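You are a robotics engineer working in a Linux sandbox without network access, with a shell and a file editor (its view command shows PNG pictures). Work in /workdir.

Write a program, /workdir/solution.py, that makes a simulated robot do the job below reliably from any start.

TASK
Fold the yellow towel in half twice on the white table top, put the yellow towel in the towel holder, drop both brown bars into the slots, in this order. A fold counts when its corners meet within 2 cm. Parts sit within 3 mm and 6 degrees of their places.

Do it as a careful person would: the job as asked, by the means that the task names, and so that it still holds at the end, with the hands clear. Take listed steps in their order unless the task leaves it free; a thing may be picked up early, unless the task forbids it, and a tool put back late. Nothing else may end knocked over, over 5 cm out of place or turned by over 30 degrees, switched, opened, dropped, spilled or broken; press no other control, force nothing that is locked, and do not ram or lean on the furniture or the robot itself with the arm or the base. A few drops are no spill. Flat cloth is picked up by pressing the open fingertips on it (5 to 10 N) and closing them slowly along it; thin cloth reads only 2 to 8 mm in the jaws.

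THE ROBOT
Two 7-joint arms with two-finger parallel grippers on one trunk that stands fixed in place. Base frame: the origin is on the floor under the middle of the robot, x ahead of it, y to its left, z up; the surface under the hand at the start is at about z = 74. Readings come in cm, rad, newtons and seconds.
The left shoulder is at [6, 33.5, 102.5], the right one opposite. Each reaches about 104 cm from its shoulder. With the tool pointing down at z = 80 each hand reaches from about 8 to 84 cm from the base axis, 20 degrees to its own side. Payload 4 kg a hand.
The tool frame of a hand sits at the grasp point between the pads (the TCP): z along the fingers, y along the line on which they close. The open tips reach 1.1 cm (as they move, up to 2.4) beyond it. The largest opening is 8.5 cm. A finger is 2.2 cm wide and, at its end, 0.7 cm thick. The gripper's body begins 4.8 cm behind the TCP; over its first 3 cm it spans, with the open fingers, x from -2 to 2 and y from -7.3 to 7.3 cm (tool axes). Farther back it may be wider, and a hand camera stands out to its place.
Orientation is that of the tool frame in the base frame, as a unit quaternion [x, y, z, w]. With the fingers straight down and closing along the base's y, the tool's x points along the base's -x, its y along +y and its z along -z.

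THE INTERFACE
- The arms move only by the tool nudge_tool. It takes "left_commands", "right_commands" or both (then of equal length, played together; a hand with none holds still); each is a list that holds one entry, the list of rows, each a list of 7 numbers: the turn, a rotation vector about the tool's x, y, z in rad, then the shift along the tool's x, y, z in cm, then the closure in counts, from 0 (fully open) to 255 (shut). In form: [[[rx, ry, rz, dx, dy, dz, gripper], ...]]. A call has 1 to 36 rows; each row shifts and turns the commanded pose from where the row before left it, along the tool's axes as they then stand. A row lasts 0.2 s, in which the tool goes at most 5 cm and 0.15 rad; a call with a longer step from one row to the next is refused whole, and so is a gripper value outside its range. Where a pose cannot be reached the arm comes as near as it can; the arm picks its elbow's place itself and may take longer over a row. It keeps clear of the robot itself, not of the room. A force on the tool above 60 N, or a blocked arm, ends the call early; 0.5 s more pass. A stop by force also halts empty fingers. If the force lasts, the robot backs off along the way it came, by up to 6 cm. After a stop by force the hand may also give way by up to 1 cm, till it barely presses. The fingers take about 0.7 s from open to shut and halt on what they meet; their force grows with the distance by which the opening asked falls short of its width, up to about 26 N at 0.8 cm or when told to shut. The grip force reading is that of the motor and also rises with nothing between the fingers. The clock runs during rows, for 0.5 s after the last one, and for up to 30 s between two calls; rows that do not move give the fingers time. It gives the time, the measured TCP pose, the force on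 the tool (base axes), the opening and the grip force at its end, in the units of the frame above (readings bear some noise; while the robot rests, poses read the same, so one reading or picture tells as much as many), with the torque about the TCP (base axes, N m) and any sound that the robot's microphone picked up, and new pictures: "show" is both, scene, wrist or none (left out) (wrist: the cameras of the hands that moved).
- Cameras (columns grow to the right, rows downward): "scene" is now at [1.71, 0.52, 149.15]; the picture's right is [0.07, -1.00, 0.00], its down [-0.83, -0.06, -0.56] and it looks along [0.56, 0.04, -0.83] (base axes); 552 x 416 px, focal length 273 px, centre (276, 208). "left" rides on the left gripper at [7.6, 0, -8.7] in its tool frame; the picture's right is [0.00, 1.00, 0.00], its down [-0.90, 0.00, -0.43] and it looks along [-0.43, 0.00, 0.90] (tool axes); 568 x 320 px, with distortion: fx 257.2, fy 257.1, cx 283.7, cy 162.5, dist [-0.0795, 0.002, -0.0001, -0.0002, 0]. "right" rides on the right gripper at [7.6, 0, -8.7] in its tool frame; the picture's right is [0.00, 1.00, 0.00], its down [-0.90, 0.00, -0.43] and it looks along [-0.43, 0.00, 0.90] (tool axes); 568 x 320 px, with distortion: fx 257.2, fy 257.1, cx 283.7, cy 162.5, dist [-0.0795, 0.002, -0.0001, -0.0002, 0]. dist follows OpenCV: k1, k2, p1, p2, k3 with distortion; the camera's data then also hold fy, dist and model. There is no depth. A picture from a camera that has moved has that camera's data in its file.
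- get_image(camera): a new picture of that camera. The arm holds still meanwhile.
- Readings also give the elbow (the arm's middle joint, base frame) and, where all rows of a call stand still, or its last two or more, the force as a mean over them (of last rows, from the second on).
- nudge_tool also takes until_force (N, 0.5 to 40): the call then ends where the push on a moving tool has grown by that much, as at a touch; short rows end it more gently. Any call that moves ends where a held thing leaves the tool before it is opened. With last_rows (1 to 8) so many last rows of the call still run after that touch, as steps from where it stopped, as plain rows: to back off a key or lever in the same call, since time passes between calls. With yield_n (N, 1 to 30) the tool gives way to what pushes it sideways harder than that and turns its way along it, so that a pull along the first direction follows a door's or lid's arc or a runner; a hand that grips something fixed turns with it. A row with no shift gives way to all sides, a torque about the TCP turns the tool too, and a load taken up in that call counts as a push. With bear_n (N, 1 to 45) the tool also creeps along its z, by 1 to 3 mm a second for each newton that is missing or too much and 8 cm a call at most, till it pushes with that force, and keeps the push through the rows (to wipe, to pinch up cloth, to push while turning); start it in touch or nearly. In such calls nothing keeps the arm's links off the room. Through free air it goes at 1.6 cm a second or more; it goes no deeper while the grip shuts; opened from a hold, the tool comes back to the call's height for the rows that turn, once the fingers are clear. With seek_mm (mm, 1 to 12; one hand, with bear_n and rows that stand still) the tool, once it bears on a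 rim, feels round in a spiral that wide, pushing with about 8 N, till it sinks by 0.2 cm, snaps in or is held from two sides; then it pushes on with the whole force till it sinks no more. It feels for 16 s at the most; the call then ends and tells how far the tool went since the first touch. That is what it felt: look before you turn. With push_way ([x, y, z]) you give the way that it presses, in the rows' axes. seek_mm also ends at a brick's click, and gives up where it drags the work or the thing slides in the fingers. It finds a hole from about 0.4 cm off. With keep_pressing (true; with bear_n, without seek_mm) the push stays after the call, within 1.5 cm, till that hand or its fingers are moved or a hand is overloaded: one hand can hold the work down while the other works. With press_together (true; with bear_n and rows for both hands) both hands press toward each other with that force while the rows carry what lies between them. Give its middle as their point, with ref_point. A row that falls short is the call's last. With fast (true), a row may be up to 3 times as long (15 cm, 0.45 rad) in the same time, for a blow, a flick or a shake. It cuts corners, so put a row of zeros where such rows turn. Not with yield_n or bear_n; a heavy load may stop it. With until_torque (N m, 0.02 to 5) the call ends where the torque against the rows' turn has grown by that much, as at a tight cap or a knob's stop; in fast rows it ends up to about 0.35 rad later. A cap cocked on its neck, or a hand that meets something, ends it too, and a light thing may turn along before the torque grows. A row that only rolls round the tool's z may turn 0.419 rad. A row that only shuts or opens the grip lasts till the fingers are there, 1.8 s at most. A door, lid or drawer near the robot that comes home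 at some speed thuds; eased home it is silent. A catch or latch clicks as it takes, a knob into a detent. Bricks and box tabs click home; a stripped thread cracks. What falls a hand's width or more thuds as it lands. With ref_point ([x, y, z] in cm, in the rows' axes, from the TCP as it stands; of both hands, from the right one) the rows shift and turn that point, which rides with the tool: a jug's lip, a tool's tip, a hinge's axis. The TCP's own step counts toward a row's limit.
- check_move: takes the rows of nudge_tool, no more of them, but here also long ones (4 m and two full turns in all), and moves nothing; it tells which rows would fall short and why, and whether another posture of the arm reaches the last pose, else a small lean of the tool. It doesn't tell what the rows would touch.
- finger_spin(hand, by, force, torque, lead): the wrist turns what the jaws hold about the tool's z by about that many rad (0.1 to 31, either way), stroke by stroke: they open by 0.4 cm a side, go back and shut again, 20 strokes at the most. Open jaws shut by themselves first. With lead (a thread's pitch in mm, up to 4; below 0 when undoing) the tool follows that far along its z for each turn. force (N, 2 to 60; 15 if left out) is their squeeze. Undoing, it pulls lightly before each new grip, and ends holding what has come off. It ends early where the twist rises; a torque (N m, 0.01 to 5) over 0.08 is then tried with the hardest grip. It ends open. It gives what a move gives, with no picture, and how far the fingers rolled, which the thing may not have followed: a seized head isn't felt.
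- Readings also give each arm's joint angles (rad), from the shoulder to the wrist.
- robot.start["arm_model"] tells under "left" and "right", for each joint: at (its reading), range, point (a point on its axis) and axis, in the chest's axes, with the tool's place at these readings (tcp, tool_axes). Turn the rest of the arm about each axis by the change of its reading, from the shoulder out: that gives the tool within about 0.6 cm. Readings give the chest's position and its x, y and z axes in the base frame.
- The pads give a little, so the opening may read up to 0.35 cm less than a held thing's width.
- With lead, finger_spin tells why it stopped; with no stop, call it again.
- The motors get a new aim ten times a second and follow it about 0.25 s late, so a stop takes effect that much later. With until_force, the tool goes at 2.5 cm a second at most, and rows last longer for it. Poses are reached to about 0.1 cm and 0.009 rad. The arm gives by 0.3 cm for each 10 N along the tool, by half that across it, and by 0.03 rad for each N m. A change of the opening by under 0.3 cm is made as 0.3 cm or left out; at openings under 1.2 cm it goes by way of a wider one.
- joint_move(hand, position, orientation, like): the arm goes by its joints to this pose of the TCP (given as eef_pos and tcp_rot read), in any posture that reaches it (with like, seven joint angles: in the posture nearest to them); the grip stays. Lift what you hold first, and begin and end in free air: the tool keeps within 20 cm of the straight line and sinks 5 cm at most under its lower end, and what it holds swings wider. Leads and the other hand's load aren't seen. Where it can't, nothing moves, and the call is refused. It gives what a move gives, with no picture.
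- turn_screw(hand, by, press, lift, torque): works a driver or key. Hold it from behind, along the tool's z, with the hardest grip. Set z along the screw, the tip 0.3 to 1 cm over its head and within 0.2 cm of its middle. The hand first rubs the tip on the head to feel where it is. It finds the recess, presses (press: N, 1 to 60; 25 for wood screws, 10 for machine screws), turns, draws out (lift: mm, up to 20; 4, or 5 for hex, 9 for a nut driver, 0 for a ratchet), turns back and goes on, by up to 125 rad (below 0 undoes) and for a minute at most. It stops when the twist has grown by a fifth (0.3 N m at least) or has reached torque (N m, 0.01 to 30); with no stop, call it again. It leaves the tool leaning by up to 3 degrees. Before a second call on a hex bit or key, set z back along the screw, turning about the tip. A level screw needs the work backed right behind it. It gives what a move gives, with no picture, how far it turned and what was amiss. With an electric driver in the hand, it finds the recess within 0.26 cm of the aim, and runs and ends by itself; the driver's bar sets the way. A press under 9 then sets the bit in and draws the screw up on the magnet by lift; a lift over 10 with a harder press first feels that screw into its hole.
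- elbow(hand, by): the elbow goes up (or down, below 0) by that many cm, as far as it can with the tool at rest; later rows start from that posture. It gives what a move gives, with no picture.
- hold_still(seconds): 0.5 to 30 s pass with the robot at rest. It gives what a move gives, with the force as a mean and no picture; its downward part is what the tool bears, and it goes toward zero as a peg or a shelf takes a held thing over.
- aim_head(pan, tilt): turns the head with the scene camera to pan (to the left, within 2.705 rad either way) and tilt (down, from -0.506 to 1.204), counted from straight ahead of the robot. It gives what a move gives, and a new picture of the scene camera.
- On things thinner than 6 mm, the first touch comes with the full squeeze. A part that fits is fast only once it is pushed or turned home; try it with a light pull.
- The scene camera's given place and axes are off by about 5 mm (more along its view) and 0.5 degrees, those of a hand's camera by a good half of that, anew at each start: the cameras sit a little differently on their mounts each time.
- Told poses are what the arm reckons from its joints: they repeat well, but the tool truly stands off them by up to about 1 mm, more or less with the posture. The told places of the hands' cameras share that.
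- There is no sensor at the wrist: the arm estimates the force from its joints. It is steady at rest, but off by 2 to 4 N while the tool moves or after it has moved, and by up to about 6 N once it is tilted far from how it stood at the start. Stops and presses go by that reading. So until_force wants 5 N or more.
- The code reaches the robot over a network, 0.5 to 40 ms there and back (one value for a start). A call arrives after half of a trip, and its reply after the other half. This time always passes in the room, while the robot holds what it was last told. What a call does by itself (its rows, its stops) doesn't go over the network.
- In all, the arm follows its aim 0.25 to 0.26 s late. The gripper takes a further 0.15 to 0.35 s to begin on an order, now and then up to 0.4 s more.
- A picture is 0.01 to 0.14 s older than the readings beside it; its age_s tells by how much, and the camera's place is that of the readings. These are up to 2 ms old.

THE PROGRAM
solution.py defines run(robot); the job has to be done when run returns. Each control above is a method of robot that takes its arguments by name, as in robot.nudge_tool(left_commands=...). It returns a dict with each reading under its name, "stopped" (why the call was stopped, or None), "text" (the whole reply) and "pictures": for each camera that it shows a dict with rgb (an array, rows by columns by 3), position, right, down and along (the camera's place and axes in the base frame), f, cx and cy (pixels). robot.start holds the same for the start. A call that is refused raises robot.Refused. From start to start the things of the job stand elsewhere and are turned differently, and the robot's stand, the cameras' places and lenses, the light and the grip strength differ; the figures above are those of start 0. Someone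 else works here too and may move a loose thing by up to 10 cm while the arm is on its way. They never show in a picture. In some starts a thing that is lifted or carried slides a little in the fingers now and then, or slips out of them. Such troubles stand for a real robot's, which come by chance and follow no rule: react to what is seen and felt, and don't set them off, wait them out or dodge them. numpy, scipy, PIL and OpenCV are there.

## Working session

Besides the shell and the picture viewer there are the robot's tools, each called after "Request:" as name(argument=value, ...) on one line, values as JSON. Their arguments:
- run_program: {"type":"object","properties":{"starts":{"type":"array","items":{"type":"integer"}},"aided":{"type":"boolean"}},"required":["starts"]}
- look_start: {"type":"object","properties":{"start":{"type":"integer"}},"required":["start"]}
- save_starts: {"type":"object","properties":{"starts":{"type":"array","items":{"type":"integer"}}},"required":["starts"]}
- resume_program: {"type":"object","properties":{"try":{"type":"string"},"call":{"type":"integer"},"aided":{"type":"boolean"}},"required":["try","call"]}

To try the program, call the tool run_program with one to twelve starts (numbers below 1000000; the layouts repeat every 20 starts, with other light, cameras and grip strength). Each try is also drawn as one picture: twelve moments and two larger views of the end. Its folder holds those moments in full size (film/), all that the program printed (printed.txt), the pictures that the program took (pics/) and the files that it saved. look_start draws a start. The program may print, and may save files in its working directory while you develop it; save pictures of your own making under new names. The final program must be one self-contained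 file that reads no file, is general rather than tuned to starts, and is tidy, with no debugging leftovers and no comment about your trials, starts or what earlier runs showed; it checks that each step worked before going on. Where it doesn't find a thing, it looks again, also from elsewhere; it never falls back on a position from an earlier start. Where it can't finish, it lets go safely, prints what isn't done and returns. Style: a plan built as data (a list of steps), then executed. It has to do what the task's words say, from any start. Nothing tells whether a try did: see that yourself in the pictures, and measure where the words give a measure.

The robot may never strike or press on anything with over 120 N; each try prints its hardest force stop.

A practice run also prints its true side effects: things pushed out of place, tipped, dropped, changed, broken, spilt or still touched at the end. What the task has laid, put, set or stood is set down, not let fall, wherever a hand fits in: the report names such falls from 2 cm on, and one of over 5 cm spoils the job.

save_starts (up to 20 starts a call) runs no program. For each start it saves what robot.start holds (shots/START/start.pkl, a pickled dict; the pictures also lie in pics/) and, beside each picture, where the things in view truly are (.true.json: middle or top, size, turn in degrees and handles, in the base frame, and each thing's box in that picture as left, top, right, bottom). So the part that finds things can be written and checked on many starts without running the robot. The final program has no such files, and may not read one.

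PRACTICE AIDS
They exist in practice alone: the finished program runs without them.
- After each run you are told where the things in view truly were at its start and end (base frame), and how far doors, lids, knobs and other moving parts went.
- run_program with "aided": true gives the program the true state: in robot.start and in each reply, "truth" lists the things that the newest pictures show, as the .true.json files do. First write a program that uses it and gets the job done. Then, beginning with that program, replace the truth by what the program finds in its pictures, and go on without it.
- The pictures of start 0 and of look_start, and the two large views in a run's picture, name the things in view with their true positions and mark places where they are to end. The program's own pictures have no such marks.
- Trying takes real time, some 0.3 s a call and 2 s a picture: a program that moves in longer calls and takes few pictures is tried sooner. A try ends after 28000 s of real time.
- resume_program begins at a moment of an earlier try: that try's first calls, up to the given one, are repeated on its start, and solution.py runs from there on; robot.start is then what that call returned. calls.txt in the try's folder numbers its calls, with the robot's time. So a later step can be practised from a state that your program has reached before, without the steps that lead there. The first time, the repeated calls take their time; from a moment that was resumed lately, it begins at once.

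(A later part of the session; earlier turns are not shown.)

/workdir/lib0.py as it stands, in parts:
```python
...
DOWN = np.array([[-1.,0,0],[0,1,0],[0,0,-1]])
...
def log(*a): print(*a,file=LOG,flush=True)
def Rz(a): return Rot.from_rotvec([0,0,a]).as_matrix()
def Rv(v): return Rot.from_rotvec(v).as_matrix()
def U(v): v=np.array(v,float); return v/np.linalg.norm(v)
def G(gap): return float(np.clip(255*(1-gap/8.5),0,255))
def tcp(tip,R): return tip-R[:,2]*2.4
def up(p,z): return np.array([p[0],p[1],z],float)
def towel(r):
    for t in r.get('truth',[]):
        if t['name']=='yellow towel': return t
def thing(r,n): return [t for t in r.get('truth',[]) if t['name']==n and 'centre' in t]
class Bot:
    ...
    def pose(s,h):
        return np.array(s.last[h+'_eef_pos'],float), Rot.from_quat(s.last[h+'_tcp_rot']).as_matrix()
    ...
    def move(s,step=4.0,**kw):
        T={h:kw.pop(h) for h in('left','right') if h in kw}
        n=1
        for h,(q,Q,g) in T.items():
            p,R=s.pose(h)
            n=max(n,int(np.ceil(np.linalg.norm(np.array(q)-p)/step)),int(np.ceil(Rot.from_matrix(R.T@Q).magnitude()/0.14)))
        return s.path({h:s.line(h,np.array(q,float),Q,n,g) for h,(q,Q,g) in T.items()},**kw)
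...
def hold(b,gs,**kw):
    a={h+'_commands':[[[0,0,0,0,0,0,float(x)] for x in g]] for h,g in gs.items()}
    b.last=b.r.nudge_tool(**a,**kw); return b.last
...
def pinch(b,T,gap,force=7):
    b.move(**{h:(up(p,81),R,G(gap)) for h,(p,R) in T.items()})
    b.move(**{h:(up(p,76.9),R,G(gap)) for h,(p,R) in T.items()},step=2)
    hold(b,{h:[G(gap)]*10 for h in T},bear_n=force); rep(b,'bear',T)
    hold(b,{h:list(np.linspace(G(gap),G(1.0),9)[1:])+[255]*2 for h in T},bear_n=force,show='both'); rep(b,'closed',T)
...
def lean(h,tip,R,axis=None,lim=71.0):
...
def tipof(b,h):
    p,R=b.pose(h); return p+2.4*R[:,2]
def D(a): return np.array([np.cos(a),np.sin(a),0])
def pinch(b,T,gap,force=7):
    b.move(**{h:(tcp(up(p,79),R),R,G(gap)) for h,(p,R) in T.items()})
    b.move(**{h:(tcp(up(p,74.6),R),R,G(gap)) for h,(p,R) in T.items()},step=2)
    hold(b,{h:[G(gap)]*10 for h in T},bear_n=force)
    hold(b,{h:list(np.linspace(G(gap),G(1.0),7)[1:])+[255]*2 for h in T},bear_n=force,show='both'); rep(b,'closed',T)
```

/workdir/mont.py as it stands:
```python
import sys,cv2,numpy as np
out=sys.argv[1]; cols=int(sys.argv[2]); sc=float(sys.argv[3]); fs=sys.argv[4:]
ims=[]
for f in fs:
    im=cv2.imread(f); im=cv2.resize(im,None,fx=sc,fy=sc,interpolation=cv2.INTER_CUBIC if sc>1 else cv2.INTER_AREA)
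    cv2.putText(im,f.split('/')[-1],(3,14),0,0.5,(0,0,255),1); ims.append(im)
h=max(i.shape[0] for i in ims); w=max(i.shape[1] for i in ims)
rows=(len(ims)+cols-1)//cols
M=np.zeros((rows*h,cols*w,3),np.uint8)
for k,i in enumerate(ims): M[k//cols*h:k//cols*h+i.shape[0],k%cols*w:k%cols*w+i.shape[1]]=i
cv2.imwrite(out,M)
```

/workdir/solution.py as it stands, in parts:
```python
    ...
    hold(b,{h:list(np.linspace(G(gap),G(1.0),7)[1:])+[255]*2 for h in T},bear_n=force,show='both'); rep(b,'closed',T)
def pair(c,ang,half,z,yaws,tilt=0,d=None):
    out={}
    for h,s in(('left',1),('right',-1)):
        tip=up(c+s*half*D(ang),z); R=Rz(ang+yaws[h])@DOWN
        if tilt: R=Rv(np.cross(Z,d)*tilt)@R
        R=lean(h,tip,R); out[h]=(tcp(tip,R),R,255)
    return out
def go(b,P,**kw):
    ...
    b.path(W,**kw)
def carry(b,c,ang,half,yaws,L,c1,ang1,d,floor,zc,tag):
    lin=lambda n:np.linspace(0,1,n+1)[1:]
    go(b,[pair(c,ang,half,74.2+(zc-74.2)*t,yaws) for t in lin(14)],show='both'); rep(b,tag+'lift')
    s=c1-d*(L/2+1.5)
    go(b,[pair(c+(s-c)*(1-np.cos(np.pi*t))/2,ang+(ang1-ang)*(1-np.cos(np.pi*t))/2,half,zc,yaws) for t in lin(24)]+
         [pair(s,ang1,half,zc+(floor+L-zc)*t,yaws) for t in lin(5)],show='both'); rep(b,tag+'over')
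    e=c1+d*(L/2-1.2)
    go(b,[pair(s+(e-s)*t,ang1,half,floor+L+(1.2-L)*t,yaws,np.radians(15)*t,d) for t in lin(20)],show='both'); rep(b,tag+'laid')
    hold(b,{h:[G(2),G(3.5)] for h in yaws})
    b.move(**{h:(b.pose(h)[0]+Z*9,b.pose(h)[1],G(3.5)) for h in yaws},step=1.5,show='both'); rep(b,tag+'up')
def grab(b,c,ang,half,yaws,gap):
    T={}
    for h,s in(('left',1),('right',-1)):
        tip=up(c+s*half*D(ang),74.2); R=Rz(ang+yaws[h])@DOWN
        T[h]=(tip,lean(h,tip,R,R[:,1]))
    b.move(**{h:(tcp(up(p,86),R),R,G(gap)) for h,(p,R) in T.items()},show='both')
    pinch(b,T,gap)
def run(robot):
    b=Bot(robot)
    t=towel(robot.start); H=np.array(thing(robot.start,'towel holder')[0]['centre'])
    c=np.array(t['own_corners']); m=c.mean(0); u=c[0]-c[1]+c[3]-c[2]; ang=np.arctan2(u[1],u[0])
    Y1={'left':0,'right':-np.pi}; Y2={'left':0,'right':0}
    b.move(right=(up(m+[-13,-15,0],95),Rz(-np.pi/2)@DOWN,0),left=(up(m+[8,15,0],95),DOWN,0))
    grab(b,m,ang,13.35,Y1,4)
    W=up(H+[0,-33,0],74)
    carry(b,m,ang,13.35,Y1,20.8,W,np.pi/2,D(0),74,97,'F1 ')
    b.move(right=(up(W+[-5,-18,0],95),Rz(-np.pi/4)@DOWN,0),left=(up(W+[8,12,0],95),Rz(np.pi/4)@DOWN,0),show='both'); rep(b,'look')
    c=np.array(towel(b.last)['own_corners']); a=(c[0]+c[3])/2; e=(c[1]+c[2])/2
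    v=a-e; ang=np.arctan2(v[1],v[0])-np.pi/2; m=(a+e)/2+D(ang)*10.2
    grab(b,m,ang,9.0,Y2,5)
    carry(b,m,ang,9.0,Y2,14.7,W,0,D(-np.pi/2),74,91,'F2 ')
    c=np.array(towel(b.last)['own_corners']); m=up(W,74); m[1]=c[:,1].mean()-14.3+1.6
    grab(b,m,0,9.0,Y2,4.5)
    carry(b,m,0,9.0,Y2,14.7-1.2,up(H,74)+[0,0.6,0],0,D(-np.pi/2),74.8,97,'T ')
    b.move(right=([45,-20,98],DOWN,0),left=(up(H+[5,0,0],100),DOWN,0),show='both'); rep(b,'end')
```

```bash
cd /workdir; for d in runs/006*; do echo $d; cat $d/log.txt | cut -c1-220 ; done
```

```text
runs/006_start0
closed t 18.6 l:[73.37, -1.57, 76.67] Fz7.4 gap0.29 gf7.0 el[ 43  17 114] r:[46.77, -1.37, 76.56] Fz7.6 gap0.33 gf6.2 el[ 31 -15 131]
    own [[75.5, 17.5, 74.1], [45.5, 17.8, 74.1], [45.1, -19.9, 74.1], [74.6, -20.7, 74.1]] top 75.6 open 0.93
F1 lift t 22.0 l:[72.65, -1.16, 98.44] Fz-1.6 gap0.29 gf6.5 el[ 39  21 126] r:[46.66, -1.37, 98.97] Fz-1.4 gap0.29 gf4.6 el[ 24 -21 139]
    own [[74.7, -0.3, 76.6], [44.8, -1.0, 77.1], [44.8, -1.2, 77.3], [74.3, -2.0, 76.6]] top 97.9 open 0.07
F1 over t 28.3 l:[47.04, 15.68, 97.09] Fz-0.3 gap0.29 gf6.5 el[ 22  29 141] r:[47.09, -10.77, 97.16] Fz1.5 gap0.29 gf4.8 el[ 25 -29 140]
    own [[46.6, 17.5, 75.4], [46.1, -12.3, 75.3], [46.4, -12.1, 75.4], [48.4, 17.3, 75.4]] top 96.1 open 0.06
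F1 laid t 33.0 l:[68.74, 15.91, 77.62] Fz-1.0 gap0.29 gf7.0 el[ 45  26 115] r:[68.52, -10.83, 77.59] Fz1.3 gap0.29 gf5.1 el[ 45 -24 115]
    own [[48.9, 17.5, 74.2], [49.3, -12.5, 74.3], [49.6, -12.3, 74.1], [49.5, 17.3, 74.1]] top 76.6 open 0.5
F1 up t 36.2 l:[68.7, 15.9, 86.58] Fz-1.5 gap3.48 gf0.0 el[ 44  26 118] r:[68.46, -10.86, 86.6] Fz-0.8 gap3.48 gf0.0 el[ 44 -24 118]
    own [[48.9, 17.5, 74.2], [49.3, -12.5, 74.3], [49.6, -12.3, 74.1], [49.5, 17.3, 74.1]] top 75.8 open 0.51
look t 38.0 l:[66.99, 14.49, 94.98] Fz-1.4 gap8.51 gf0.1 el[ 38  27 128] r:[54.01, -15.49, 94.95] Fz1.3 gap8.51 gf0.0 el[ 30 -32 137]
    own [[48.9, 17.5, 74.2], [49.3, -12.5, 74.3], [49.6, -12.3, 74.1], [49.5, 17.3, 74.1]] top 75.8 open 0.51
closed t 49.7 l:[68.57, 2.57, 76.57] Fz6.6 gap0.4 gf16.6 el[ 44  21 116] r:[50.62, 2.64, 76.65] Fz7.1 gap0.53 gf25.5 el[ 39 -21 125]
    own [[49.4, 16.0, 74.2], [49.6, -10.8, 74.3], [49.9, -10.5, 74.1], [49.9, 15.9, 74.1]] top 76.4 open 0.45
F2 lift t 53.2 l:[68.19, 2.65, 92.7] Fz-1.7 gap0.35 gf16.5 el[ 41  21 123] r:[50.42, 2.41, 93.03] Fz-1.2 gap0.53 gf26.0 el[ 34 -23 132]
    own [[48.2, 2.4, 77.4], [48.5, 0.4, 77.5], [49.2, 0.6, 77.2], [48.7, 2.3, 77.1]] top 92.0 open 0.06
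F2 over t 59.6 l:[68.05, 11.41, 91.17] Fz-1.2 gap0.35 gf16.0 el[ 42  28 124] r:[50.05, 11.31, 91.01] Fz1.4 gap0.48 gf25.8 el[ 35 -16 127]
    own [[48.1, 10.9, 75.4], [48.5, 9.8, 75.3], [48.9, 9.9, 75.1], [48.6, 10.9, 75.0]] top 90.1 open 0.06
F2 laid t 64.1 l:[67.6, -4.01, 77.57] Fz-0.2 gap0.4 gf17.1 el[ 41  13 114] r:[49.93, -4.15, 77.67] Fz3.9 gap0.48 gf26.5 el[ 39 -34 128]
    own [[48.0, 9.9, 74.4], [48.3, 8.1, 74.1], [48.7, 9.7, 74.1], [48.5, 10.0, 74.2]] top 76.7 open 0.26
F2 up t 68.0 l:[67.57, -4.01, 86.5] Fz-0.9 gap3.48 gf0.0 el[ 40  13 118] r:[49.95, -4.21, 86.54] Fz-0.8 gap3.48 gf0.0 el[ 36 -35 132]
    own [[48.0, 9.9, 74.3], [48.3, 8.1, 74.1], [48.7, 9.6, 74.1], [48.5, 10.0, 74.2]] top 76.1 open 0.26
closed t 78.3 l:[67.9, -3.67, 76.71] Fz6.8 gap0.33 gf26.3 el[ 43  17 114] r:[50.17, -3.25, 76.96] Fz7.7 gap1.08 gf26.0 el[ 39 -26 127]
    own [[48.3, 8.2, 74.5], [48.4, 7.4, 74.1], [48.7, 8.9, 74.1], [48.9, 9.1, 74.4]] top 76.5 open 0.24
T lift t 81.7 l:[67.72, -2.82, 98.6] Fz-1.6 gap0.33 gf25.5 el[ 39  21 125] r:[49.82, -3.25, 99.01] Fz-0.9 gap1.03 gf26.2 el[ 32 -28 135]
    own [[48.2, -2.5, 84.8], [48.9, -2.6, 83.5], [62.9, -6.9, 75.5], [63.1, -5.8, 75.5]] top 98.5 open 0.11
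    stopped stopped in row 27 (left hand): the arm was blocked (upper arm on something outside); the commanded pose is now the measured one [-0.415, 1.014, -1.115, 0.709, 0.881, 1.728, 2.958] [0.904, 1.084, -0.606, 0.553
T over t 88.5 l:[68.2, 40.89, 99.7] Fz-0.6 gap0.33 gf26.0 el[ 38  48 125] r:[49.58, 41.8, 99.03] Fz0.1 gap1.08 gf25.8 el[ 29  -4 123]
    own [[48.7, 43.9, 85.7], [49.5, 43.6, 84.1], [64.9, 40.1, 76.0], [63.6, 42.1, 76.3]] top 99.0 open 0.11
    STOP stopped in row 27 (left hand): the arm was blocked (upper arm on somet
    stopped stopped in row 3 (left hand): the arm was blocked (upper arm on something outside); the commanded pose is now the measured one [-0.415, 1.021, -1.094, 0.794, 0.885, 1.656, 2.923] [0.906, 1.122, -0.588, 0.567,
T laid t 89.7 l:[68.33, 39.75, 97.32] Fz0.0 gap0.33 gf26.1 el[ 38  48 125] r:[49.63, 41.94, 95.61] Fz1.6 gap1.08 gf25.3 el[ 30  -4 121]
    own [[49.8, 44.7, 82.3], [50.9, 44.2, 80.6], [65.0, 40.1, 74.9], [63.6, 41.1, 74.9]] top 96.4 open 0.11
    STOP stopped in row 3 (left hand): the arm was blocked (upper arm on someth
T up t 94.8 l:[68.34, 40.16, 106.09] Fz-1.4 gap3.52 gf0.0 el[ 39  44 126] r:[49.65, 42.02, 104.27] Fz0.7 gap3.48 gf0.1 el[ 27  -1 120]
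    own [[56.2, 44.7, 74.9], [55.0, 40.1, 74.9], [64.9, 40.1, 74.9], [63.8, 41.3, 75.1]] top 85.6 open 0.16
end t 99.5 l:[64.12, 34.55, 100.39] Fz-1.0 gap8.47 gf0.1 el[ 36  48 128] r:[44.9, -19.94, 97.85] Fz0.5 gap8.51 gf0.1 el[ 22 -38 141]
    own [[56.2, 44.7, 74.9], [55.0, 40.1, 74.9], [64.9, 40.1, 74.9], [63.8, 41.3, 75.1]] top 85.6 open 0.16
runs/006_start10
closed t 18.5 l:[62.87, -9.4, 76.57] Fz7.2 gap0.24 gf18.6 el[ 38   9 116] r:[36.11, -10.91, 76.54] Fz7.0 gap0.24 gf16.9 el[ 30 -23 136]
    own [[63.4, 9.8, 74.1], [33.4, 8.1, 74.1], [35.8, -29.9, 74.1], [65.3, -28.4, 74.1]] top 75.7 open 0.93
F1 lift t 22.0 l:[62.28, -9.22, 98.72] Fz0.3 gap0.24 gf18.6 el[ 33  13 127] r:[35.88, -11.01, 99.11] Fz1.5 gap0.24 gf16.4 el[ 16 -31 143]
    own [[64.0, -9.0, 76.9], [34.2, -10.5, 77.3], [34.4, -10.8, 77.5], [63.7, -9.3, 77.0]] top 98.1 open 0.06
F1 over t 28.4 l:[37.12, 5.87, 97.27] Fz-0.7 gap0.24 gf18.4 el[ 14  22 142] r:[37.1, -20.86, 97.17] Fz1.1 gap0.24 gf17.1 el[ 14 -35 144]
    own [[36.9, 7.4, 75.4], [36.6, -22.4, 75.3], [36.8, -22.0, 75.5], [38.1, 7.3, 75.4]] top 96.2 open 0.05
F1 laid t 33.1 l:[58.82, 5.89, 77.53] Fz-0.8 gap0.24 gf17.8 el[ 40  15 120] r:[58.85, -20.86, 77.58] Fz1.6 gap0.24 gf16.8 el[ 43 -34 123]
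    own [[38.9, 7.4, 74.3], [39.0, -22.5, 74.3], [39.5, -22.2, 74.1], [39.3, 7.3, 74.1]] top 76.6 open 0.51
F1 up t 36.7 l:[58.88, 5.92, 86.49] Fz-1.7 gap3.55 gf0.1 el[ 38  16 124] r:[58.96, -20.84, 86.65] Fz0.2 gap3.55 gf0.1 el[ 40 -34 127]
    own [[38.9, 7.4, 74.3], [39.0, -22.5, 74.3], [39.5, -22.2, 74.1], [39.3, 7.3, 74.1]] top 75.3 open 0.52
look t 38.5 l:[57.03, 4.5, 95.0] Fz-2.1 gap8.52 gf0.0 el[ 30  18 134] r:[43.98, -25.5, 94.98] Fz0.4 gap8.52 gf0.0 el[ 20 -40 141]
    own [[38.9, 7.4, 74.3], [39.0, -22.5, 74.3], [39.5, -22.2, 74.1], [39.3, 7.3, 74.1]] top 75.3 open 0.52
closed t 50.5 l:[58.56, -7.55, 76.56] Fz8.1 gap0.32 gf29.2 el[ 36  11 121] r:[40.47, -7.48, 76.66] Fz6.4 gap0.43 gf11.0 el[ 36 -28 131]
    own [[39.4, 5.7, 74.2], [39.2, -20.9, 74.3], [39.6, -20.6, 74.1], [39.9, 5.9, 74.1]] top 76.3 open 0.45
F2 lift t 53.9 l:[58.31, -7.35, 92.81] Fz-1.1 gap0.32 gf30.1 el[ 34  13 126] r:[40.33, -7.46, 93.08] Fz0.1 gap0.43 gf10.6 el[ 29 -33 138]
    own [[38.5, -7.1, 77.4], [38.5, -8.5, 77.6], [39.1, -8.4, 77.2], [38.9, -7.7, 77.2]] top 92.1 open 0.05
F2 over t 60.2 l:[58.01, 1.34, 91.03] Fz-1.3 gap0.32 gf29.8 el[ 33  18 131] r:[40.03, 1.43, 91.05] Fz1.1 gap0.43 gf11.2 el[ 32 -26 135]
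    own [[38.4, 2.5, 75.3], [38.4, 0.1, 75.5], [39.0, 0.2, 75.2], [38.8, 2.1, 75.1]] top 90.2 open 0.06
F2 laid t 64.8 l:[57.65, -14.03, 77.62] Fz0.3 gap0.32 gf29.8 el[ 34   4 116] r:[39.87, -14.25, 77.56] Fz1.6 gap0.43 gf11.2 el[ 35 -41 132]
    own [[38.1, -0.2, 74.4], [38.1, -2.4, 74.1], [38.6, -0.7, 74.1], [38.5, -0.2, 74.2]] top 76.6 open 0.25
F2 up t 68.0 l:[57.66, -14.03, 86.61] Fz-1.3 gap3.52 gf0.0 el[ 33   5 118] r:[39.93, -14.26, 86.61] Fz0.6 gap3.55 gf0.0 el[ 29 -44 136]
    own [[38.2, -0.1, 74.4], [38.2, -2.3, 74.1], [38.6, -0.7, 74.1], [38.5, -0.2, 74.2]] top 76.8 open 0.26
closed t 77.6 l:[58.03, -13.81, 76.73] Fz7.9 gap0.29 gf40.8 el[ 36   7 117] r:[40.08, -13.54, 76.83] Fz7.2 gap0.36 gf41.6 el[ 36 -33 132]
    own [[38.6, -1.9, 74.6], [38.6, -2.6, 74.1], [39.1, -1.0, 74.1], [39.3, -0.3, 74.2]] top 76.8 open 0.24
T lift t 80.9 l:[57.81, -13.15, 98.72] Fz-1.3 gap0.29 gf40.1 el[ 32  11 127] r:[39.99, -13.52, 99.15] Fz-0.3 gap0.36 gf40.9 el[ 24 -38 140]
    own [[37.9, -12.5, 85.2], [37.7, -13.2, 84.6], [38.2, -13.0, 83.3], [38.9, -12.7, 83.2]] top 99.2 open 0.06
    stopped stopped in row 22 (left hand): the arm was blocked (upper arm on something outside); the commanded pose is now the measured one [-0.134, 0.639, -0.618, 1.248, 0.36, 1.361, 2.679] [0.84, 1.005, -0.813, 0.56, 0
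T over t 85.8 l:[57.83, 22.56, 99.25] Fz-1.3 gap0.29 gf40.7 el[ 30  37 137] r:[39.8, 22.69, 99.4] Fz-0.9 gap0.36 gf40.5 el[ 30  -7 125]
    own [[38.0, 21.5, 85.8], [37.7, 20.3, 85.1], [38.3, 20.2, 83.9], [38.9, 21.3, 83.6]] top 99.4 open 0.08
    STOP stopped in row 22 (left hand): the arm was blocked (upper arm on somet
    stopped stopped in row 2 (left hand): the arm was blocked (upper arm on something outside); the commanded pose is now the measured one [-0.138, 0.641, -0.618, 1.276, 0.368, 1.335, 2.691] [0.853, 1.03, -0.803, 0.552, 
T laid t 86.7 l:[57.61, 22.72, 98.38] Fz-0.6 gap0.29 gf41.0 el[ 30  37 136] r:[39.84, 23.82, 98.05] Fz-2.3 gap0.36 gf41.2 el[ 30  -6 125]
    own [[38.1, 25.4, 84.1], [37.9, 24.2, 83.4], [38.7, 24.5, 82.2], [39.2, 24.9, 82.1]] top 98.1 open 0.07
    STOP stopped in row 2 (left hand): the arm was blocked (upper arm on someth
    stopped stopped in row 3 (left hand): the arm was blocked (upper arm on something outside); the commanded pose is now the measured one [-0.133, 0.639, -0.625, 1.248, 0.365, 1.356, 2.695] [0.873, 1.035, -0.792, 0.501,
T up t 91.4 l:[57.94, 22.29, 99.39] Fz-0.2 gap3.48 gf0.1 el[ 30  37 137] r:[39.85, 24.05, 98.75] Fz-0.3 gap3.55 gf0.1 el[ 30  -6 124]
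    own [[36.1, 22.6, 75.1], [36.8, 21.5, 74.9], [36.9, 23.6, 74.9], [37.0, 24.2, 75.0]] top 80.2 open 0.19
    STOP stopped in row 3 (left hand): the arm was blocked (upper arm on someth
    stopped stopped in row 6 (left hand): the arm was blocked; the commanded pose is now the measured one [-0.099, 0.579, -0.515, 1.302, 0.284, 1.319, 2.749] [0.48, 0.773, -0.869, 1.145, 0.571, 1.429, 1.888]
end t 93.8 l:[56.72, 22.97, 99.58] Fz0.2 gap8.52 gf0.0 el[ 29  36 138] r:[41.54, 10.38, 98.7] Fz1.2 gap8.52 gf0.0 el[ 32 -20 133]
    own [[36.1, 22.6, 75.1], [36.8, 21.5, 74.9], [36.9, 23.6, 74.9], [37.0, 24.2, 75.0]] top 80.2 open 0.19
    STOP stopped in row 6 (left hand): the arm was blocked; the commanded pose 
```

```bash
cd /workdir; rm v/a.png; P=runs/006_start0/pics; L=($(ls $P/*left.png)); R=($(ls $P/*right.png)); S=($(ls $P/*scene.png)); echo ${#L[@]}; python3 mont.py v/a.png 3 0.9 ${R[8]} ${R[9]} ${R[10]} ${R[12]} ${R[13]} ${L[13]} ${R[14]} ${R[15]} ${L[15]} ${R[16]} ${L[16]}
```

```text
21
```

View /workdir/v/a.png

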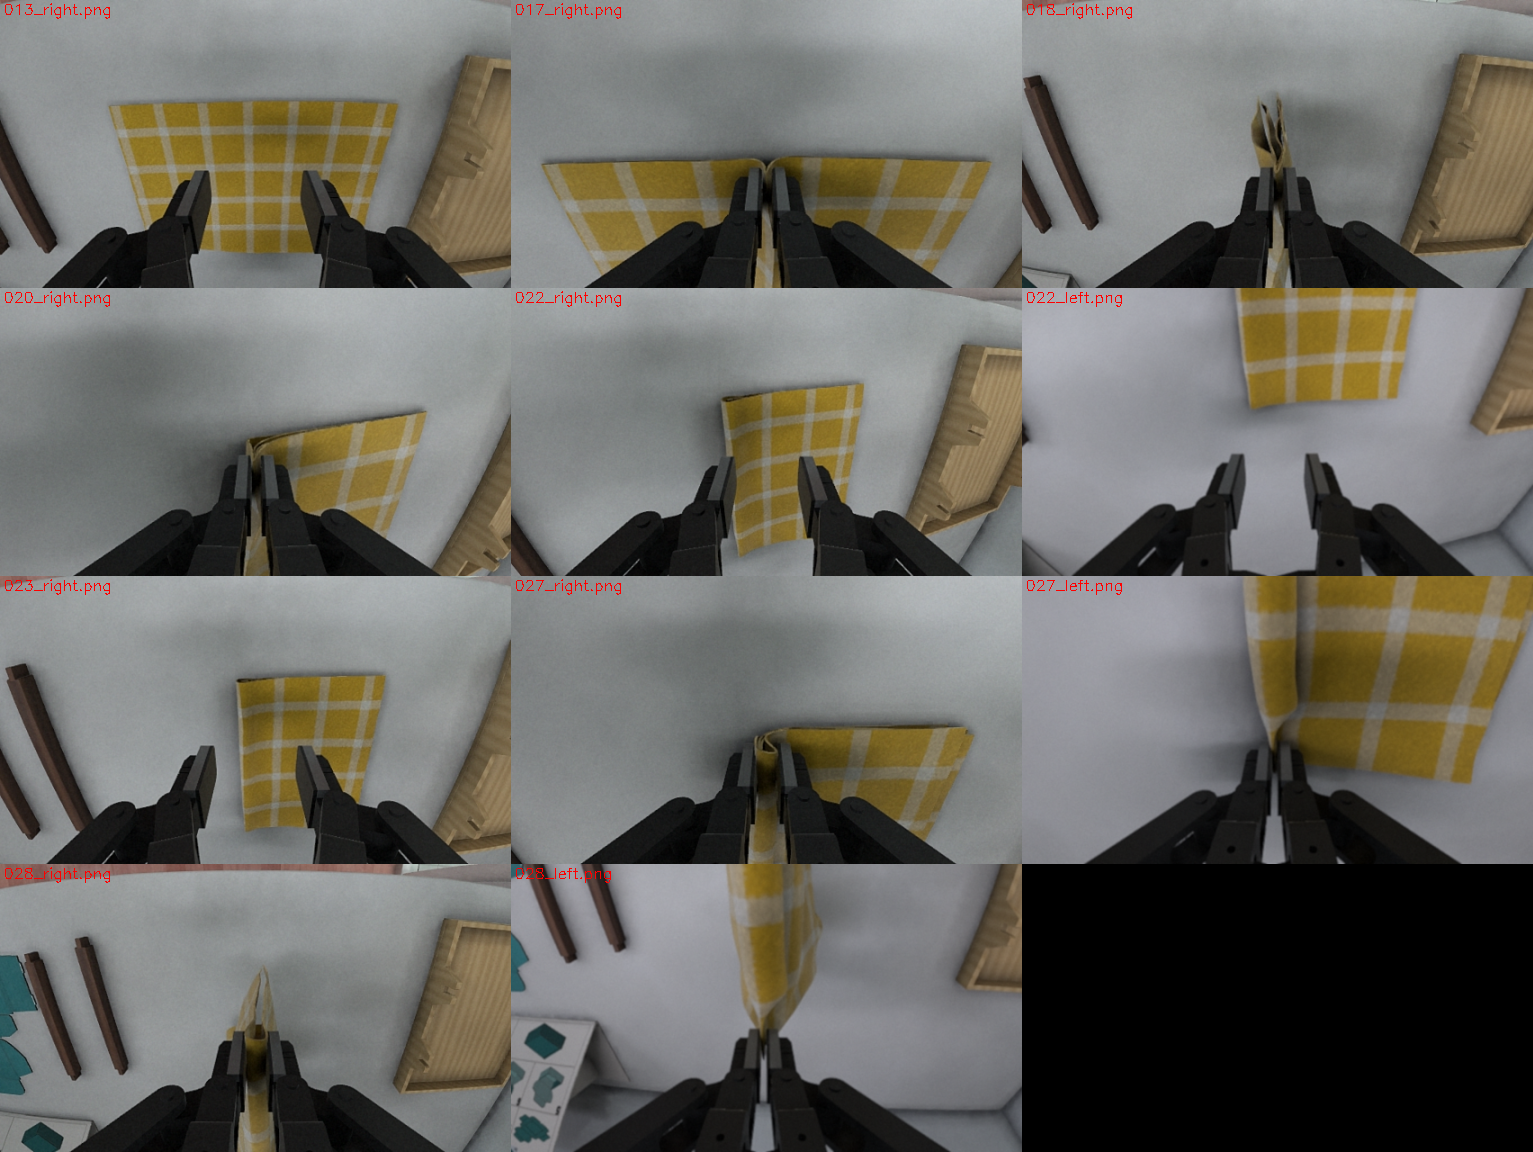

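```bash
cd /workdir; cat > kin.py <<'EOF'
from scipy.optimize import least_squares
class Arm:
    def __init__(s,m):
        s.at=np.array(m['at']); s.rng=np.array(m['range']); o=np.array([0,0,102.49])
        s.pt=np.array(m['point'])+o; s.ax=np.array([U(a) for a in m['axis']]); s.tcp=np.array(m['tcp'])+o
        s.R=np.array(m['tool_axes']).T
    def fk(s,q):
        R=np.eye(3); t=np.zeros(3); pts=[]
        for a,p,d in zip(s.ax,s.pt,np.array(q)-s.at):
            pts.append(R@p+t)
            Q=cv2.Rodrigues(a*d)[0]; t=R@(p-Q@p)+t; R=R@Q
        return R@s.tcp+t,R@s.R,pts
    def swivel(s,q):
        P=s.fk(q)[2]; a=U(P[5]-P[1]); e=P[3]-P[1]; l=U(np.cross(Z,a)); u=np.cross(a,l)
        return np.arctan2(e@l,e@u)
    def ik(s,p,R,sw,q0):
        def f(q):
            t,Q,_=s.fk(q)
            return np.r_[t-p,30*cv2.Rodrigues(Q.T@R)[0].ravel(),10*(s.swivel(q)-sw)]
        r=least_squares(f,np.clip(q0,s.rng[:,0]+.02,s.rng[:,1]-.02),bounds=(s.rng[:,0]+.01,s.rng[:,1]-.01))
        return r.x,r.cost
EOF
cat lib0.py kin.py > solution.py; cat >> solution.py <<'EOF'
def run(robot):
    b=Bot(robot); A={h:Arm(robot.start['arm_model'][h]) for h in('left','right')}
    def st(tag,h='left'):
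        q=b.last[h+'_joint angles']; log(tag,b.last['t'],b.last[h+'_eef_pos'],np.round(A[h].fk(q)[0],1),'el',b.last[h+'_elbow'],'sw %.0f'%np.degrees(A[h].swivel(q)),q)
    st('start'); st('start','right')
    b.move(right=([40,-30,100],DOWN,0),left=([58,0,100],DOWN,0)); st('moved')
    b.last=robot.elbow(hand='left',by=10); st('elbow up'); log(b.last['text'].split('\n')[-4:])
    for y in (8,16,24): b.move(left=([58,y,100],DOWN,0)); st('y')
    hold(b,{'left':[0]*20}); st('still')
    b.move(left=([58,0,100],DOWN,0)); st('back')
    q,c=A['left'].ik(np.array([58,0,100]),DOWN,np.radians(-25),b.last['left_joint angles']); log(q,c)
    b.last=robot.joint_move(hand='left',position=[58,0,100],orientation=list(Rot.from_matrix(DOWN).as_quat()),like=list(q)); st('jm')
    hold(b,{'left':[0]*20}); st('still')
    b.move(left=([58,0,85],DOWN,0)); st('down')
    b.move(left=([58,0,100],DOWN,0)); st('up')
    for y in (8,16,24,30): b.move(left=([58,y,100],DOWN,0),step=1); st('y')
    b.last=robot.elbow(hand='left',by=10); st('elbow up')
    b.move(left=([58,30,90],DOWN,0),step=1); st('down')
    b.move(left=([55,25,90],Rz(1.57)@DOWN,0),step=1); st('yaw')
    b.move(left=([55,25,90],Rv([0.3,0,0])@Rz(1.57)@DOWN,0),step=1); st('tilt')
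EOF
```

```text
(no output)
```

Request:
run_program(starts=[5], aided=true)

```text
start 5: the program ran to its end; ended at 42 s after 19 calls; force stops 0; side effects: none; picture: runs/007_start5/film.png
truly, at the start (base frame, cm): yellow towel middle [50.0, 3.5, 74.1], its own corners [[64.7, 24.3, 74.1], [35.4, 24.3, 74.1], [35.3, -17.1, 74.1], [64.6, -17.4, 74.1]], 99% lying open; white table top top [63.5, -16.5, 74.0], turned 90.0 degrees; towel holder top [49.0, 40.5, 74.8], turned 90.0 degrees; holder bar middle [42.3, -20.3, 75.0], turned -175.0 degrees; holder bar middle [54.1, -27.4, 75.0], turned -167.0 degrees; towel holder middle [49.0, 40.5, 77.0], turned -90.0 degrees
truly, at the end (base frame, cm): yellow towel middle [50.0, 3.5, 74.1], its own corners [[64.7, 24.3, 74.1], [35.4, 24.3, 74.1], [35.3, -17.1, 74.1], [64.6, -17.4, 74.1]], 99% lying open; white table top top [63.5, -16.5, 74.0], turned 90.0 degrees; towel holder top [49.0, 40.5, 74.8], turned 90.0 degrees; holder bar middle [42.3, -20.3, 75.0], turned -175.0 degrees; holder bar middle [54.1, -27.4, 75.0], turned -167.0 degrees; towel holder middle [49.0, 40.5, 77.0], turned -90.0 degrees; teal mailer left inner wall middle [43.5, -38.8, 74.1], turned to 0.0 degrees (shut 90.0, open 0.0); teal mailer left wall top middle [43.5, -41.8, 74.1], turned to 0.0 degrees (shut 90.0, open 0.0); teal mailer left outer wall middle [43.5, -44.7, 74.1], turned to -0.0 degrees (shut 90.0, open 0.0); teal mailer left front ear middle [35.6, -45.4, 74.1], turned to -0.0 degrees (shut 90.0, open 0.0); teal mailer left back ear middle [51.4, -45.4, 74.1], turned to 0.0 degrees (shut 90.0, open 0.0); teal mailer left lid wing middle [59.6, -46.6, 74.1], turned to 0.0 degrees (shut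 90.0, open 0.0); teal mailer middle [43.5, -56.0, 74.1], turned -90.0 degrees; teal mailer front wall middle [35.5, -56.0, 74.1], turned to 0.0 degrees (shut 90.0, open 0.0); teal mailer back wall middle [51.6, -56.0, 74.1], turned to -0.0 degrees (shut 90.0, open 0.0); teal mailer lid middle [59.4, -56.0, 74.1], turned to -0.0 degrees (shut 90.0, open 0.0)
truly, parts that move: teal mailer left inner wall turns from 90 (shut) to 0 (open) degrees: 0 at the start, 0 to 0 on the way, 0 at the end; teal mailer left wall top turns from 90 (shut) to 0 (open) degrees: 0 at the start, 0 to 0 on the way, 0 at the end; teal mailer left outer wall turns from 90 (shut) to 0 (open) degrees: -0 at the start, -0 to -0 on the way, -0 at the end; teal mailer left front ear turns from 90 (shut) to 0 (open) degrees: -0 at the start, -0 to -0 on the way, -0 at the end; teal mailer left back ear turns from 90 (shut) to 0 (open) degrees: 0 at the start, 0 to 0 on the way, 0 at the end; teal mailer left lid wing turns from 90 (shut) to 0 (open) degrees: 0 at the start, 0 to 0 on the way, 0 at the end; teal mailer front wall turns from 90 (shut) to 0 (open) degrees: 0 at the start, 0 to 0 on the way, 0 at the end; teal mailer back wall turns from 90 (shut) to 0 (open) degrees: -0 at the start, -0 to -0 on the way, -0 at the end
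```

```bash
cd /workdir; cat runs/007*/log.txt | cut -c1-220
```

```text
start 0.0 [47.8, 25.81, 105.95] [ 47.8  25.8 105.9] el [20.1, 40.01, 141.51] sw 22 [-0.414, 0.396, -0.859, 1.464, 0.298, 1.417, 2.688]
start 0.0 [45.17, -8.29, 108.21] [ 45.1  -8.2 108.3] el [21.1, -28.3, 141.48] sw -10 [0.339, 0.389, -0.349, 1.279, 0.131, 1.496, 2.47]
moved 2.9 [58.08, 0.01, 100.08] [5.810e+01 1.000e-01 1.002e+02] el [36.69, 23.01, 129.48] sw 34 [0.335, 0.883, -0.698, 0.773, 0.52, 1.611, 2.339]
elbow up 4.3 [58.06, 0.0, 100.08] [ 58.    0.1 100. ] el [34.3, 20.7, 131.11] sw 19 [0.429, 0.831, -0.382, 0.784, 0.279, 1.566, 2.445]
['right_elbow: [11.9, -34.3, 144.09]', 'chest position: [0.0, 0.01, 102.48]', 'chest axes: [[1.0, 0.0, 0.0], [0.0, 1.0, 0.0], [0.0, 0.0, 1.0]]', 'head pan, tilt: [0.213, 1.021]']
y 6.2 [58.0, 7.98, 99.92] [58.   8.  99.9] el [32.68, 26.39, 134.31] sw 18 [0.264, 0.719, -0.407, 1.012, 0.265, 1.457, 2.532]
y 7.3 [57.88, 15.92, 100.03] [ 57.9  15.9 100. ] el [30.89, 31.19, 136.39] sw 17 [0.096, 0.641, -0.426, 1.157, 0.251, 1.391, 2.651]
y 8.4 [58.04, 24.0, 100.02] [ 58.   23.9 100. ] el [29.2, 34.91, 137.52] sw 15 [-0.054, 0.592, -0.405, 1.237, 0.223, 1.354, 2.806]
still 12.9 [58.04, 24.02, 99.99] [ 58.1  24.  100. ] el [29.3, 34.8, 137.51] sw 15 [-0.052, 0.593, -0.403, 1.236, 0.227, 1.356, 2.805]
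back 14.9 [58.04, 0.04, 99.92] [ 58.  -0. 100.] el [34.39, 20.7, 130.99] sw 19 [0.428, 0.833, -0.393, 0.785, 0.288, 1.566, 2.438]
[ 0.76943649  0.82636303  0.57253125  0.81495049 -0.40976282  1.58569967
  2.77758366] 4.938269266683534e-28
jm 17.8 [57.99, -0.01, 99.9] [58.  -0.1 99.9] el [29.3, 12.49, 130.91] sw -21 [0.744, 0.822, 0.496, 0.806, -0.353, 1.581, 2.747]
still 22.3 [57.99, -0.01, 99.9] [58.  -0.  99.9] el [29.3, 12.49, 130.91] sw -21 [0.742, 0.822, 0.494, 0.806, -0.353, 1.581, 2.747]
down 23.6 [58.15, -0.11, 85.16] [58.2 -0.1 85.1] el [30.58, 10.0, 127.72] sw -20 [0.768, 0.922, 0.457, 1.1, -0.386, 1.196, 2.808]
up 25.0 [57.99, 0.11, 99.99] [ 58.    0.1 100. ] el [28.99, 12.58, 131.32] sw -21 [0.747, 0.81, 0.499, 0.829, -0.353, 1.562, 2.754]
y 27.1 [57.97, 7.97, 99.91] [58.   8.  99.9] el [27.91, 16.2, 134.2] sw -20 [0.677, 0.709, 0.513, 1.037, -0.333, 1.473, 2.904]
y 29.4 [57.99, 15.94, 100.06] [ 58.   15.8 100.1] el [27.61, 21.51, 136.71] sw -13 [0.515, 0.614, 0.375, 1.173, -0.213, 1.391, 2.979]
y 31.7 [57.97, 24.07, 99.97] [ 58.  24. 100.] el [27.7, 28.61, 138.32] sw -3 [0.225, 0.553, 0.096, 1.255, -0.049, 1.335, 3.012]
y 33.6 [58.01, 30.0, 99.91] [58.  30.  99.9] el [27.7, 33.9, 138.48] sw 5 [-0.017, 0.545, -0.122, 1.278, 0.061, 1.323, 3.04]
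elbow up 34.4 [58.01, 30.01, 99.94] [58.  30.  99.9] el [27.7, 33.9, 138.48] sw 5 [-0.017, 0.545, -0.122, 1.278, 0.061, 1.323, 3.04]
down 37.1 [57.95, 29.99, 90.01] [58. 30. 90.] el [31.29, 37.19, 135.91] sw 13 [-0.141, 0.66, -0.33, 1.447, 0.223, 1.075, 2.911]
yaw 40.0 [55.04, 24.96, 90.06] [55.1 25.  90.1] el [28.79, 28.8, 137.6] sw -2 [0.208, 0.581, 0.072, 1.546, -0.04, 1.019, 1.443]
tilt 41.9 [55.0, 25.13, 89.95] [55.  25.1 89.9] el [29.01, 22.6, 136.21] sw -6 [0.449, 0.641, 0.195, 1.497, 0.188, 1.101, 1.19]
```

```bash
cd /workdir; python3 - <<'EOF'
src=open('runs/006_start0/solution.py').read()
a=src.index('def pair('); b=src.index('def carry(')
open('lib1.py','w').write(src[a:b]+'''
lin=lambda n:np.linspace(0,1,n+1)[1:]
def grab(b,c,ang,half,yaws,gap,force=7):
    T={}
    for h,s in(('left',1),('right',-1)):
        tip=up(c+s*half*D(ang),74.2); R=Rz(ang+yaws[h])@DOWN
        T[h]=(tip,lean(h,tip,R,R[:,1]))
    b.move(**{h:(tcp(up(p,84),R),R,G(gap)) for h,(p,R) in T.items()})
    pinch(b,T,gap,force)
def jm(b,A,h,p,R,sw,q7):
    q0=np.array(b.last[h+'_joint angles']); q0[6]=q7
    q,c=A[h].ik(np.array(p,float),R,np.radians(sw),q0)
    b.last=b.r.joint_move(hand=h,position=[float(x) for x in p],orientation=[float(x) for x in Rot.from_matrix(R).as_quat()],like=[float(x) for x in q])
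def rep(b,tag,hs=('left','right')):
    r=b.last; t=towel(r)
    s=' '.join(f"{h[0]}:{np.round(tipof(b,h),1)} g{r[h+'_finger_gap']} ey{r[h+'_elbow'][1]:.0f}" for h in hs)
    if t and r.get('pictures'):
        c=np.array(t['own_corners']); s+=' | %s d%s top%s'%(c[0],str(np.round(c[[3,2,1]]-c[0],1).tolist()).replace(' ',''),t['top_z'])
    log(tag,s)
    if r['stopped']: log('    STOP',r['stopped'][:70])
def carry(b,c,ang,half,yaws,L,c1,ang1,d,floor,zc,tag,prof,tilt0=0,tilt1=15,rel=3.5,zend=1.2):
    go(b,[pair(c,ang,half,74.2+(zc-74.2)*t,yaws) for t in lin(12)],show='wrist'); rep(b,tag+'lift')
    prof=np.array(prof+[(L-zend,prof[-1][1]+(L-zend-prof[-1][0])*1.05)])
    e=c1+d*(L/2-zend); s=e-d*prof[-1,1]; t0,t1=np.radians([tilt0,tilt1])
    top=floor+L-prof[0,0]
    go(b,[pair(c+(s-c)*(1-np.cos(np.pi*t))/2,ang+(ang1-ang)*(1-np.cos(np.pi*t))/2,half,zc,yaws,t0*t,d) for t in lin(20)]+
         [pair(s,ang1,half,zc+(top-zc)*t,yaws,t0,d) for t in lin(4)],show='wrist'); rep(b,tag+'over')
    P=[]
    for t in lin(24):
        x=t*prof[-1,1]; dz=np.interp(x,prof[:,1],prof[:,0])
        P.append(pair(s+d*x,ang1,half,floor+L-dz,yaws,t0+(t1-t0)*max(0,2*t-1),d))
    go(b,P,show='wrist'); rep(b,tag+'laid')
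    hold(b,{h:[G(rel/2),G(rel)] for h in yaws})
    b.move(**{h:(b.pose(h)[0]+Z*9,b.pose(h)[1],G(rel)) for h in yaws},step=1.5,show='both'); rep(b,tag+'up')
''')
EOF
cat lib0.py kin.py lib1.py > solution.py; cat >> solution.py <<'EOF'
PA=[(-0.5,0),(2,5)]; PB=[(-2,0),(6,11)]; PC=[(-0.5,0),(0.5,1)]
V={(50,-1.5):dict(p2=PA,t2=0,gap=7,off=4.2,f=10,pt=PA,tt=0),
   (50,3.5):dict(p2=PB,t2=0,gap=5.5,off=3.4,f=10,pt=PA,tt=0),
   (55,-1.5):dict(p2=PC,t2=40,gap=6,off=2.6,f=10,pt=PA,tt=0),
   (45,-6.5):dict(p2=PA,t2=40,gap=8.4,off=4.9,f=15,pt=PA,tt=0),}
def run(robot):
    b=Bot(robot); A={h:Arm(robot.start['arm_model'][h]) for h in('left','right')}
    t=towel(robot.start); H=np.array(thing(robot.start,'towel holder')[0]['centre']); v=V[tuple(t['centre'][:2])]; log(v)
    c=np.array(t['own_corners']); m=c.mean(0); u=c[0]-c[1]+c[3]-c[2]; ang=np.arctan2(u[1],u[0])
    Y1={'left':np.pi,'right':-np.pi}; Y2={'left':np.pi,'right':0}
    jm(b,A,'right',up(m+[-13,-15,0],97),Rz(np.pi)@DOWN,-10,0)
    jm(b,A,'left',up(m+[8,12,0],97),Rz(np.pi)@DOWN,-15,0)
    grab(b,m,ang,13.5,Y1,4)
    W=up(H+[0,-33,0],74)
    carry(b,m,ang,13.5,Y1,21,W,np.pi/2,D(0),74,97,'F1 ',PC)
    b.move(right=(up(W+[-5,-18,0],95),Rz(-np.pi/4)@DOWN,0),left=(up(W+[8,12,0],95),Rz(np.pi*5/4)@DOWN,0),show='wrist')
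    c=np.array(towel(b.last)['own_corners']); a=(c[0]+c[3])/2; e=(c[1]+c[2])/2
    w=a-e; ang=np.arctan2(w[1],w[0])-np.pi/2; m=(a+e)/2+D(ang)*10.2
    grab(b,m,ang,9.0,Y2,5)
    carry(b,m,ang,9.0,Y2,15,W,0,D(-np.pi/2),74,92,'F2 ',v['p2'],v['t2'],max(15,v['t2']/2))
    c=np.array(towel(b.last)['own_corners']); m=up(W,74); m[1]=c[:,1].mean()-14.6+v['off']
    grab(b,m,0,9.0,Y2,v['gap'],v['f'])
    carry(b,m,0,9.0,Y2,15-v['off'],up(H,74)+[0,v['off']/2-0.5,0],0,D(-np.pi/2),74.8,97,'T ',v['pt'],15,15,rel=5.5)
    b.move(right=([45,-20,98],DOWN,0),left=(up(H+[-5,-2,0],96),Rz(np.pi)@DOWN,0),show='both'); rep(b,'end')
EOF
```

```text
(no output)
```

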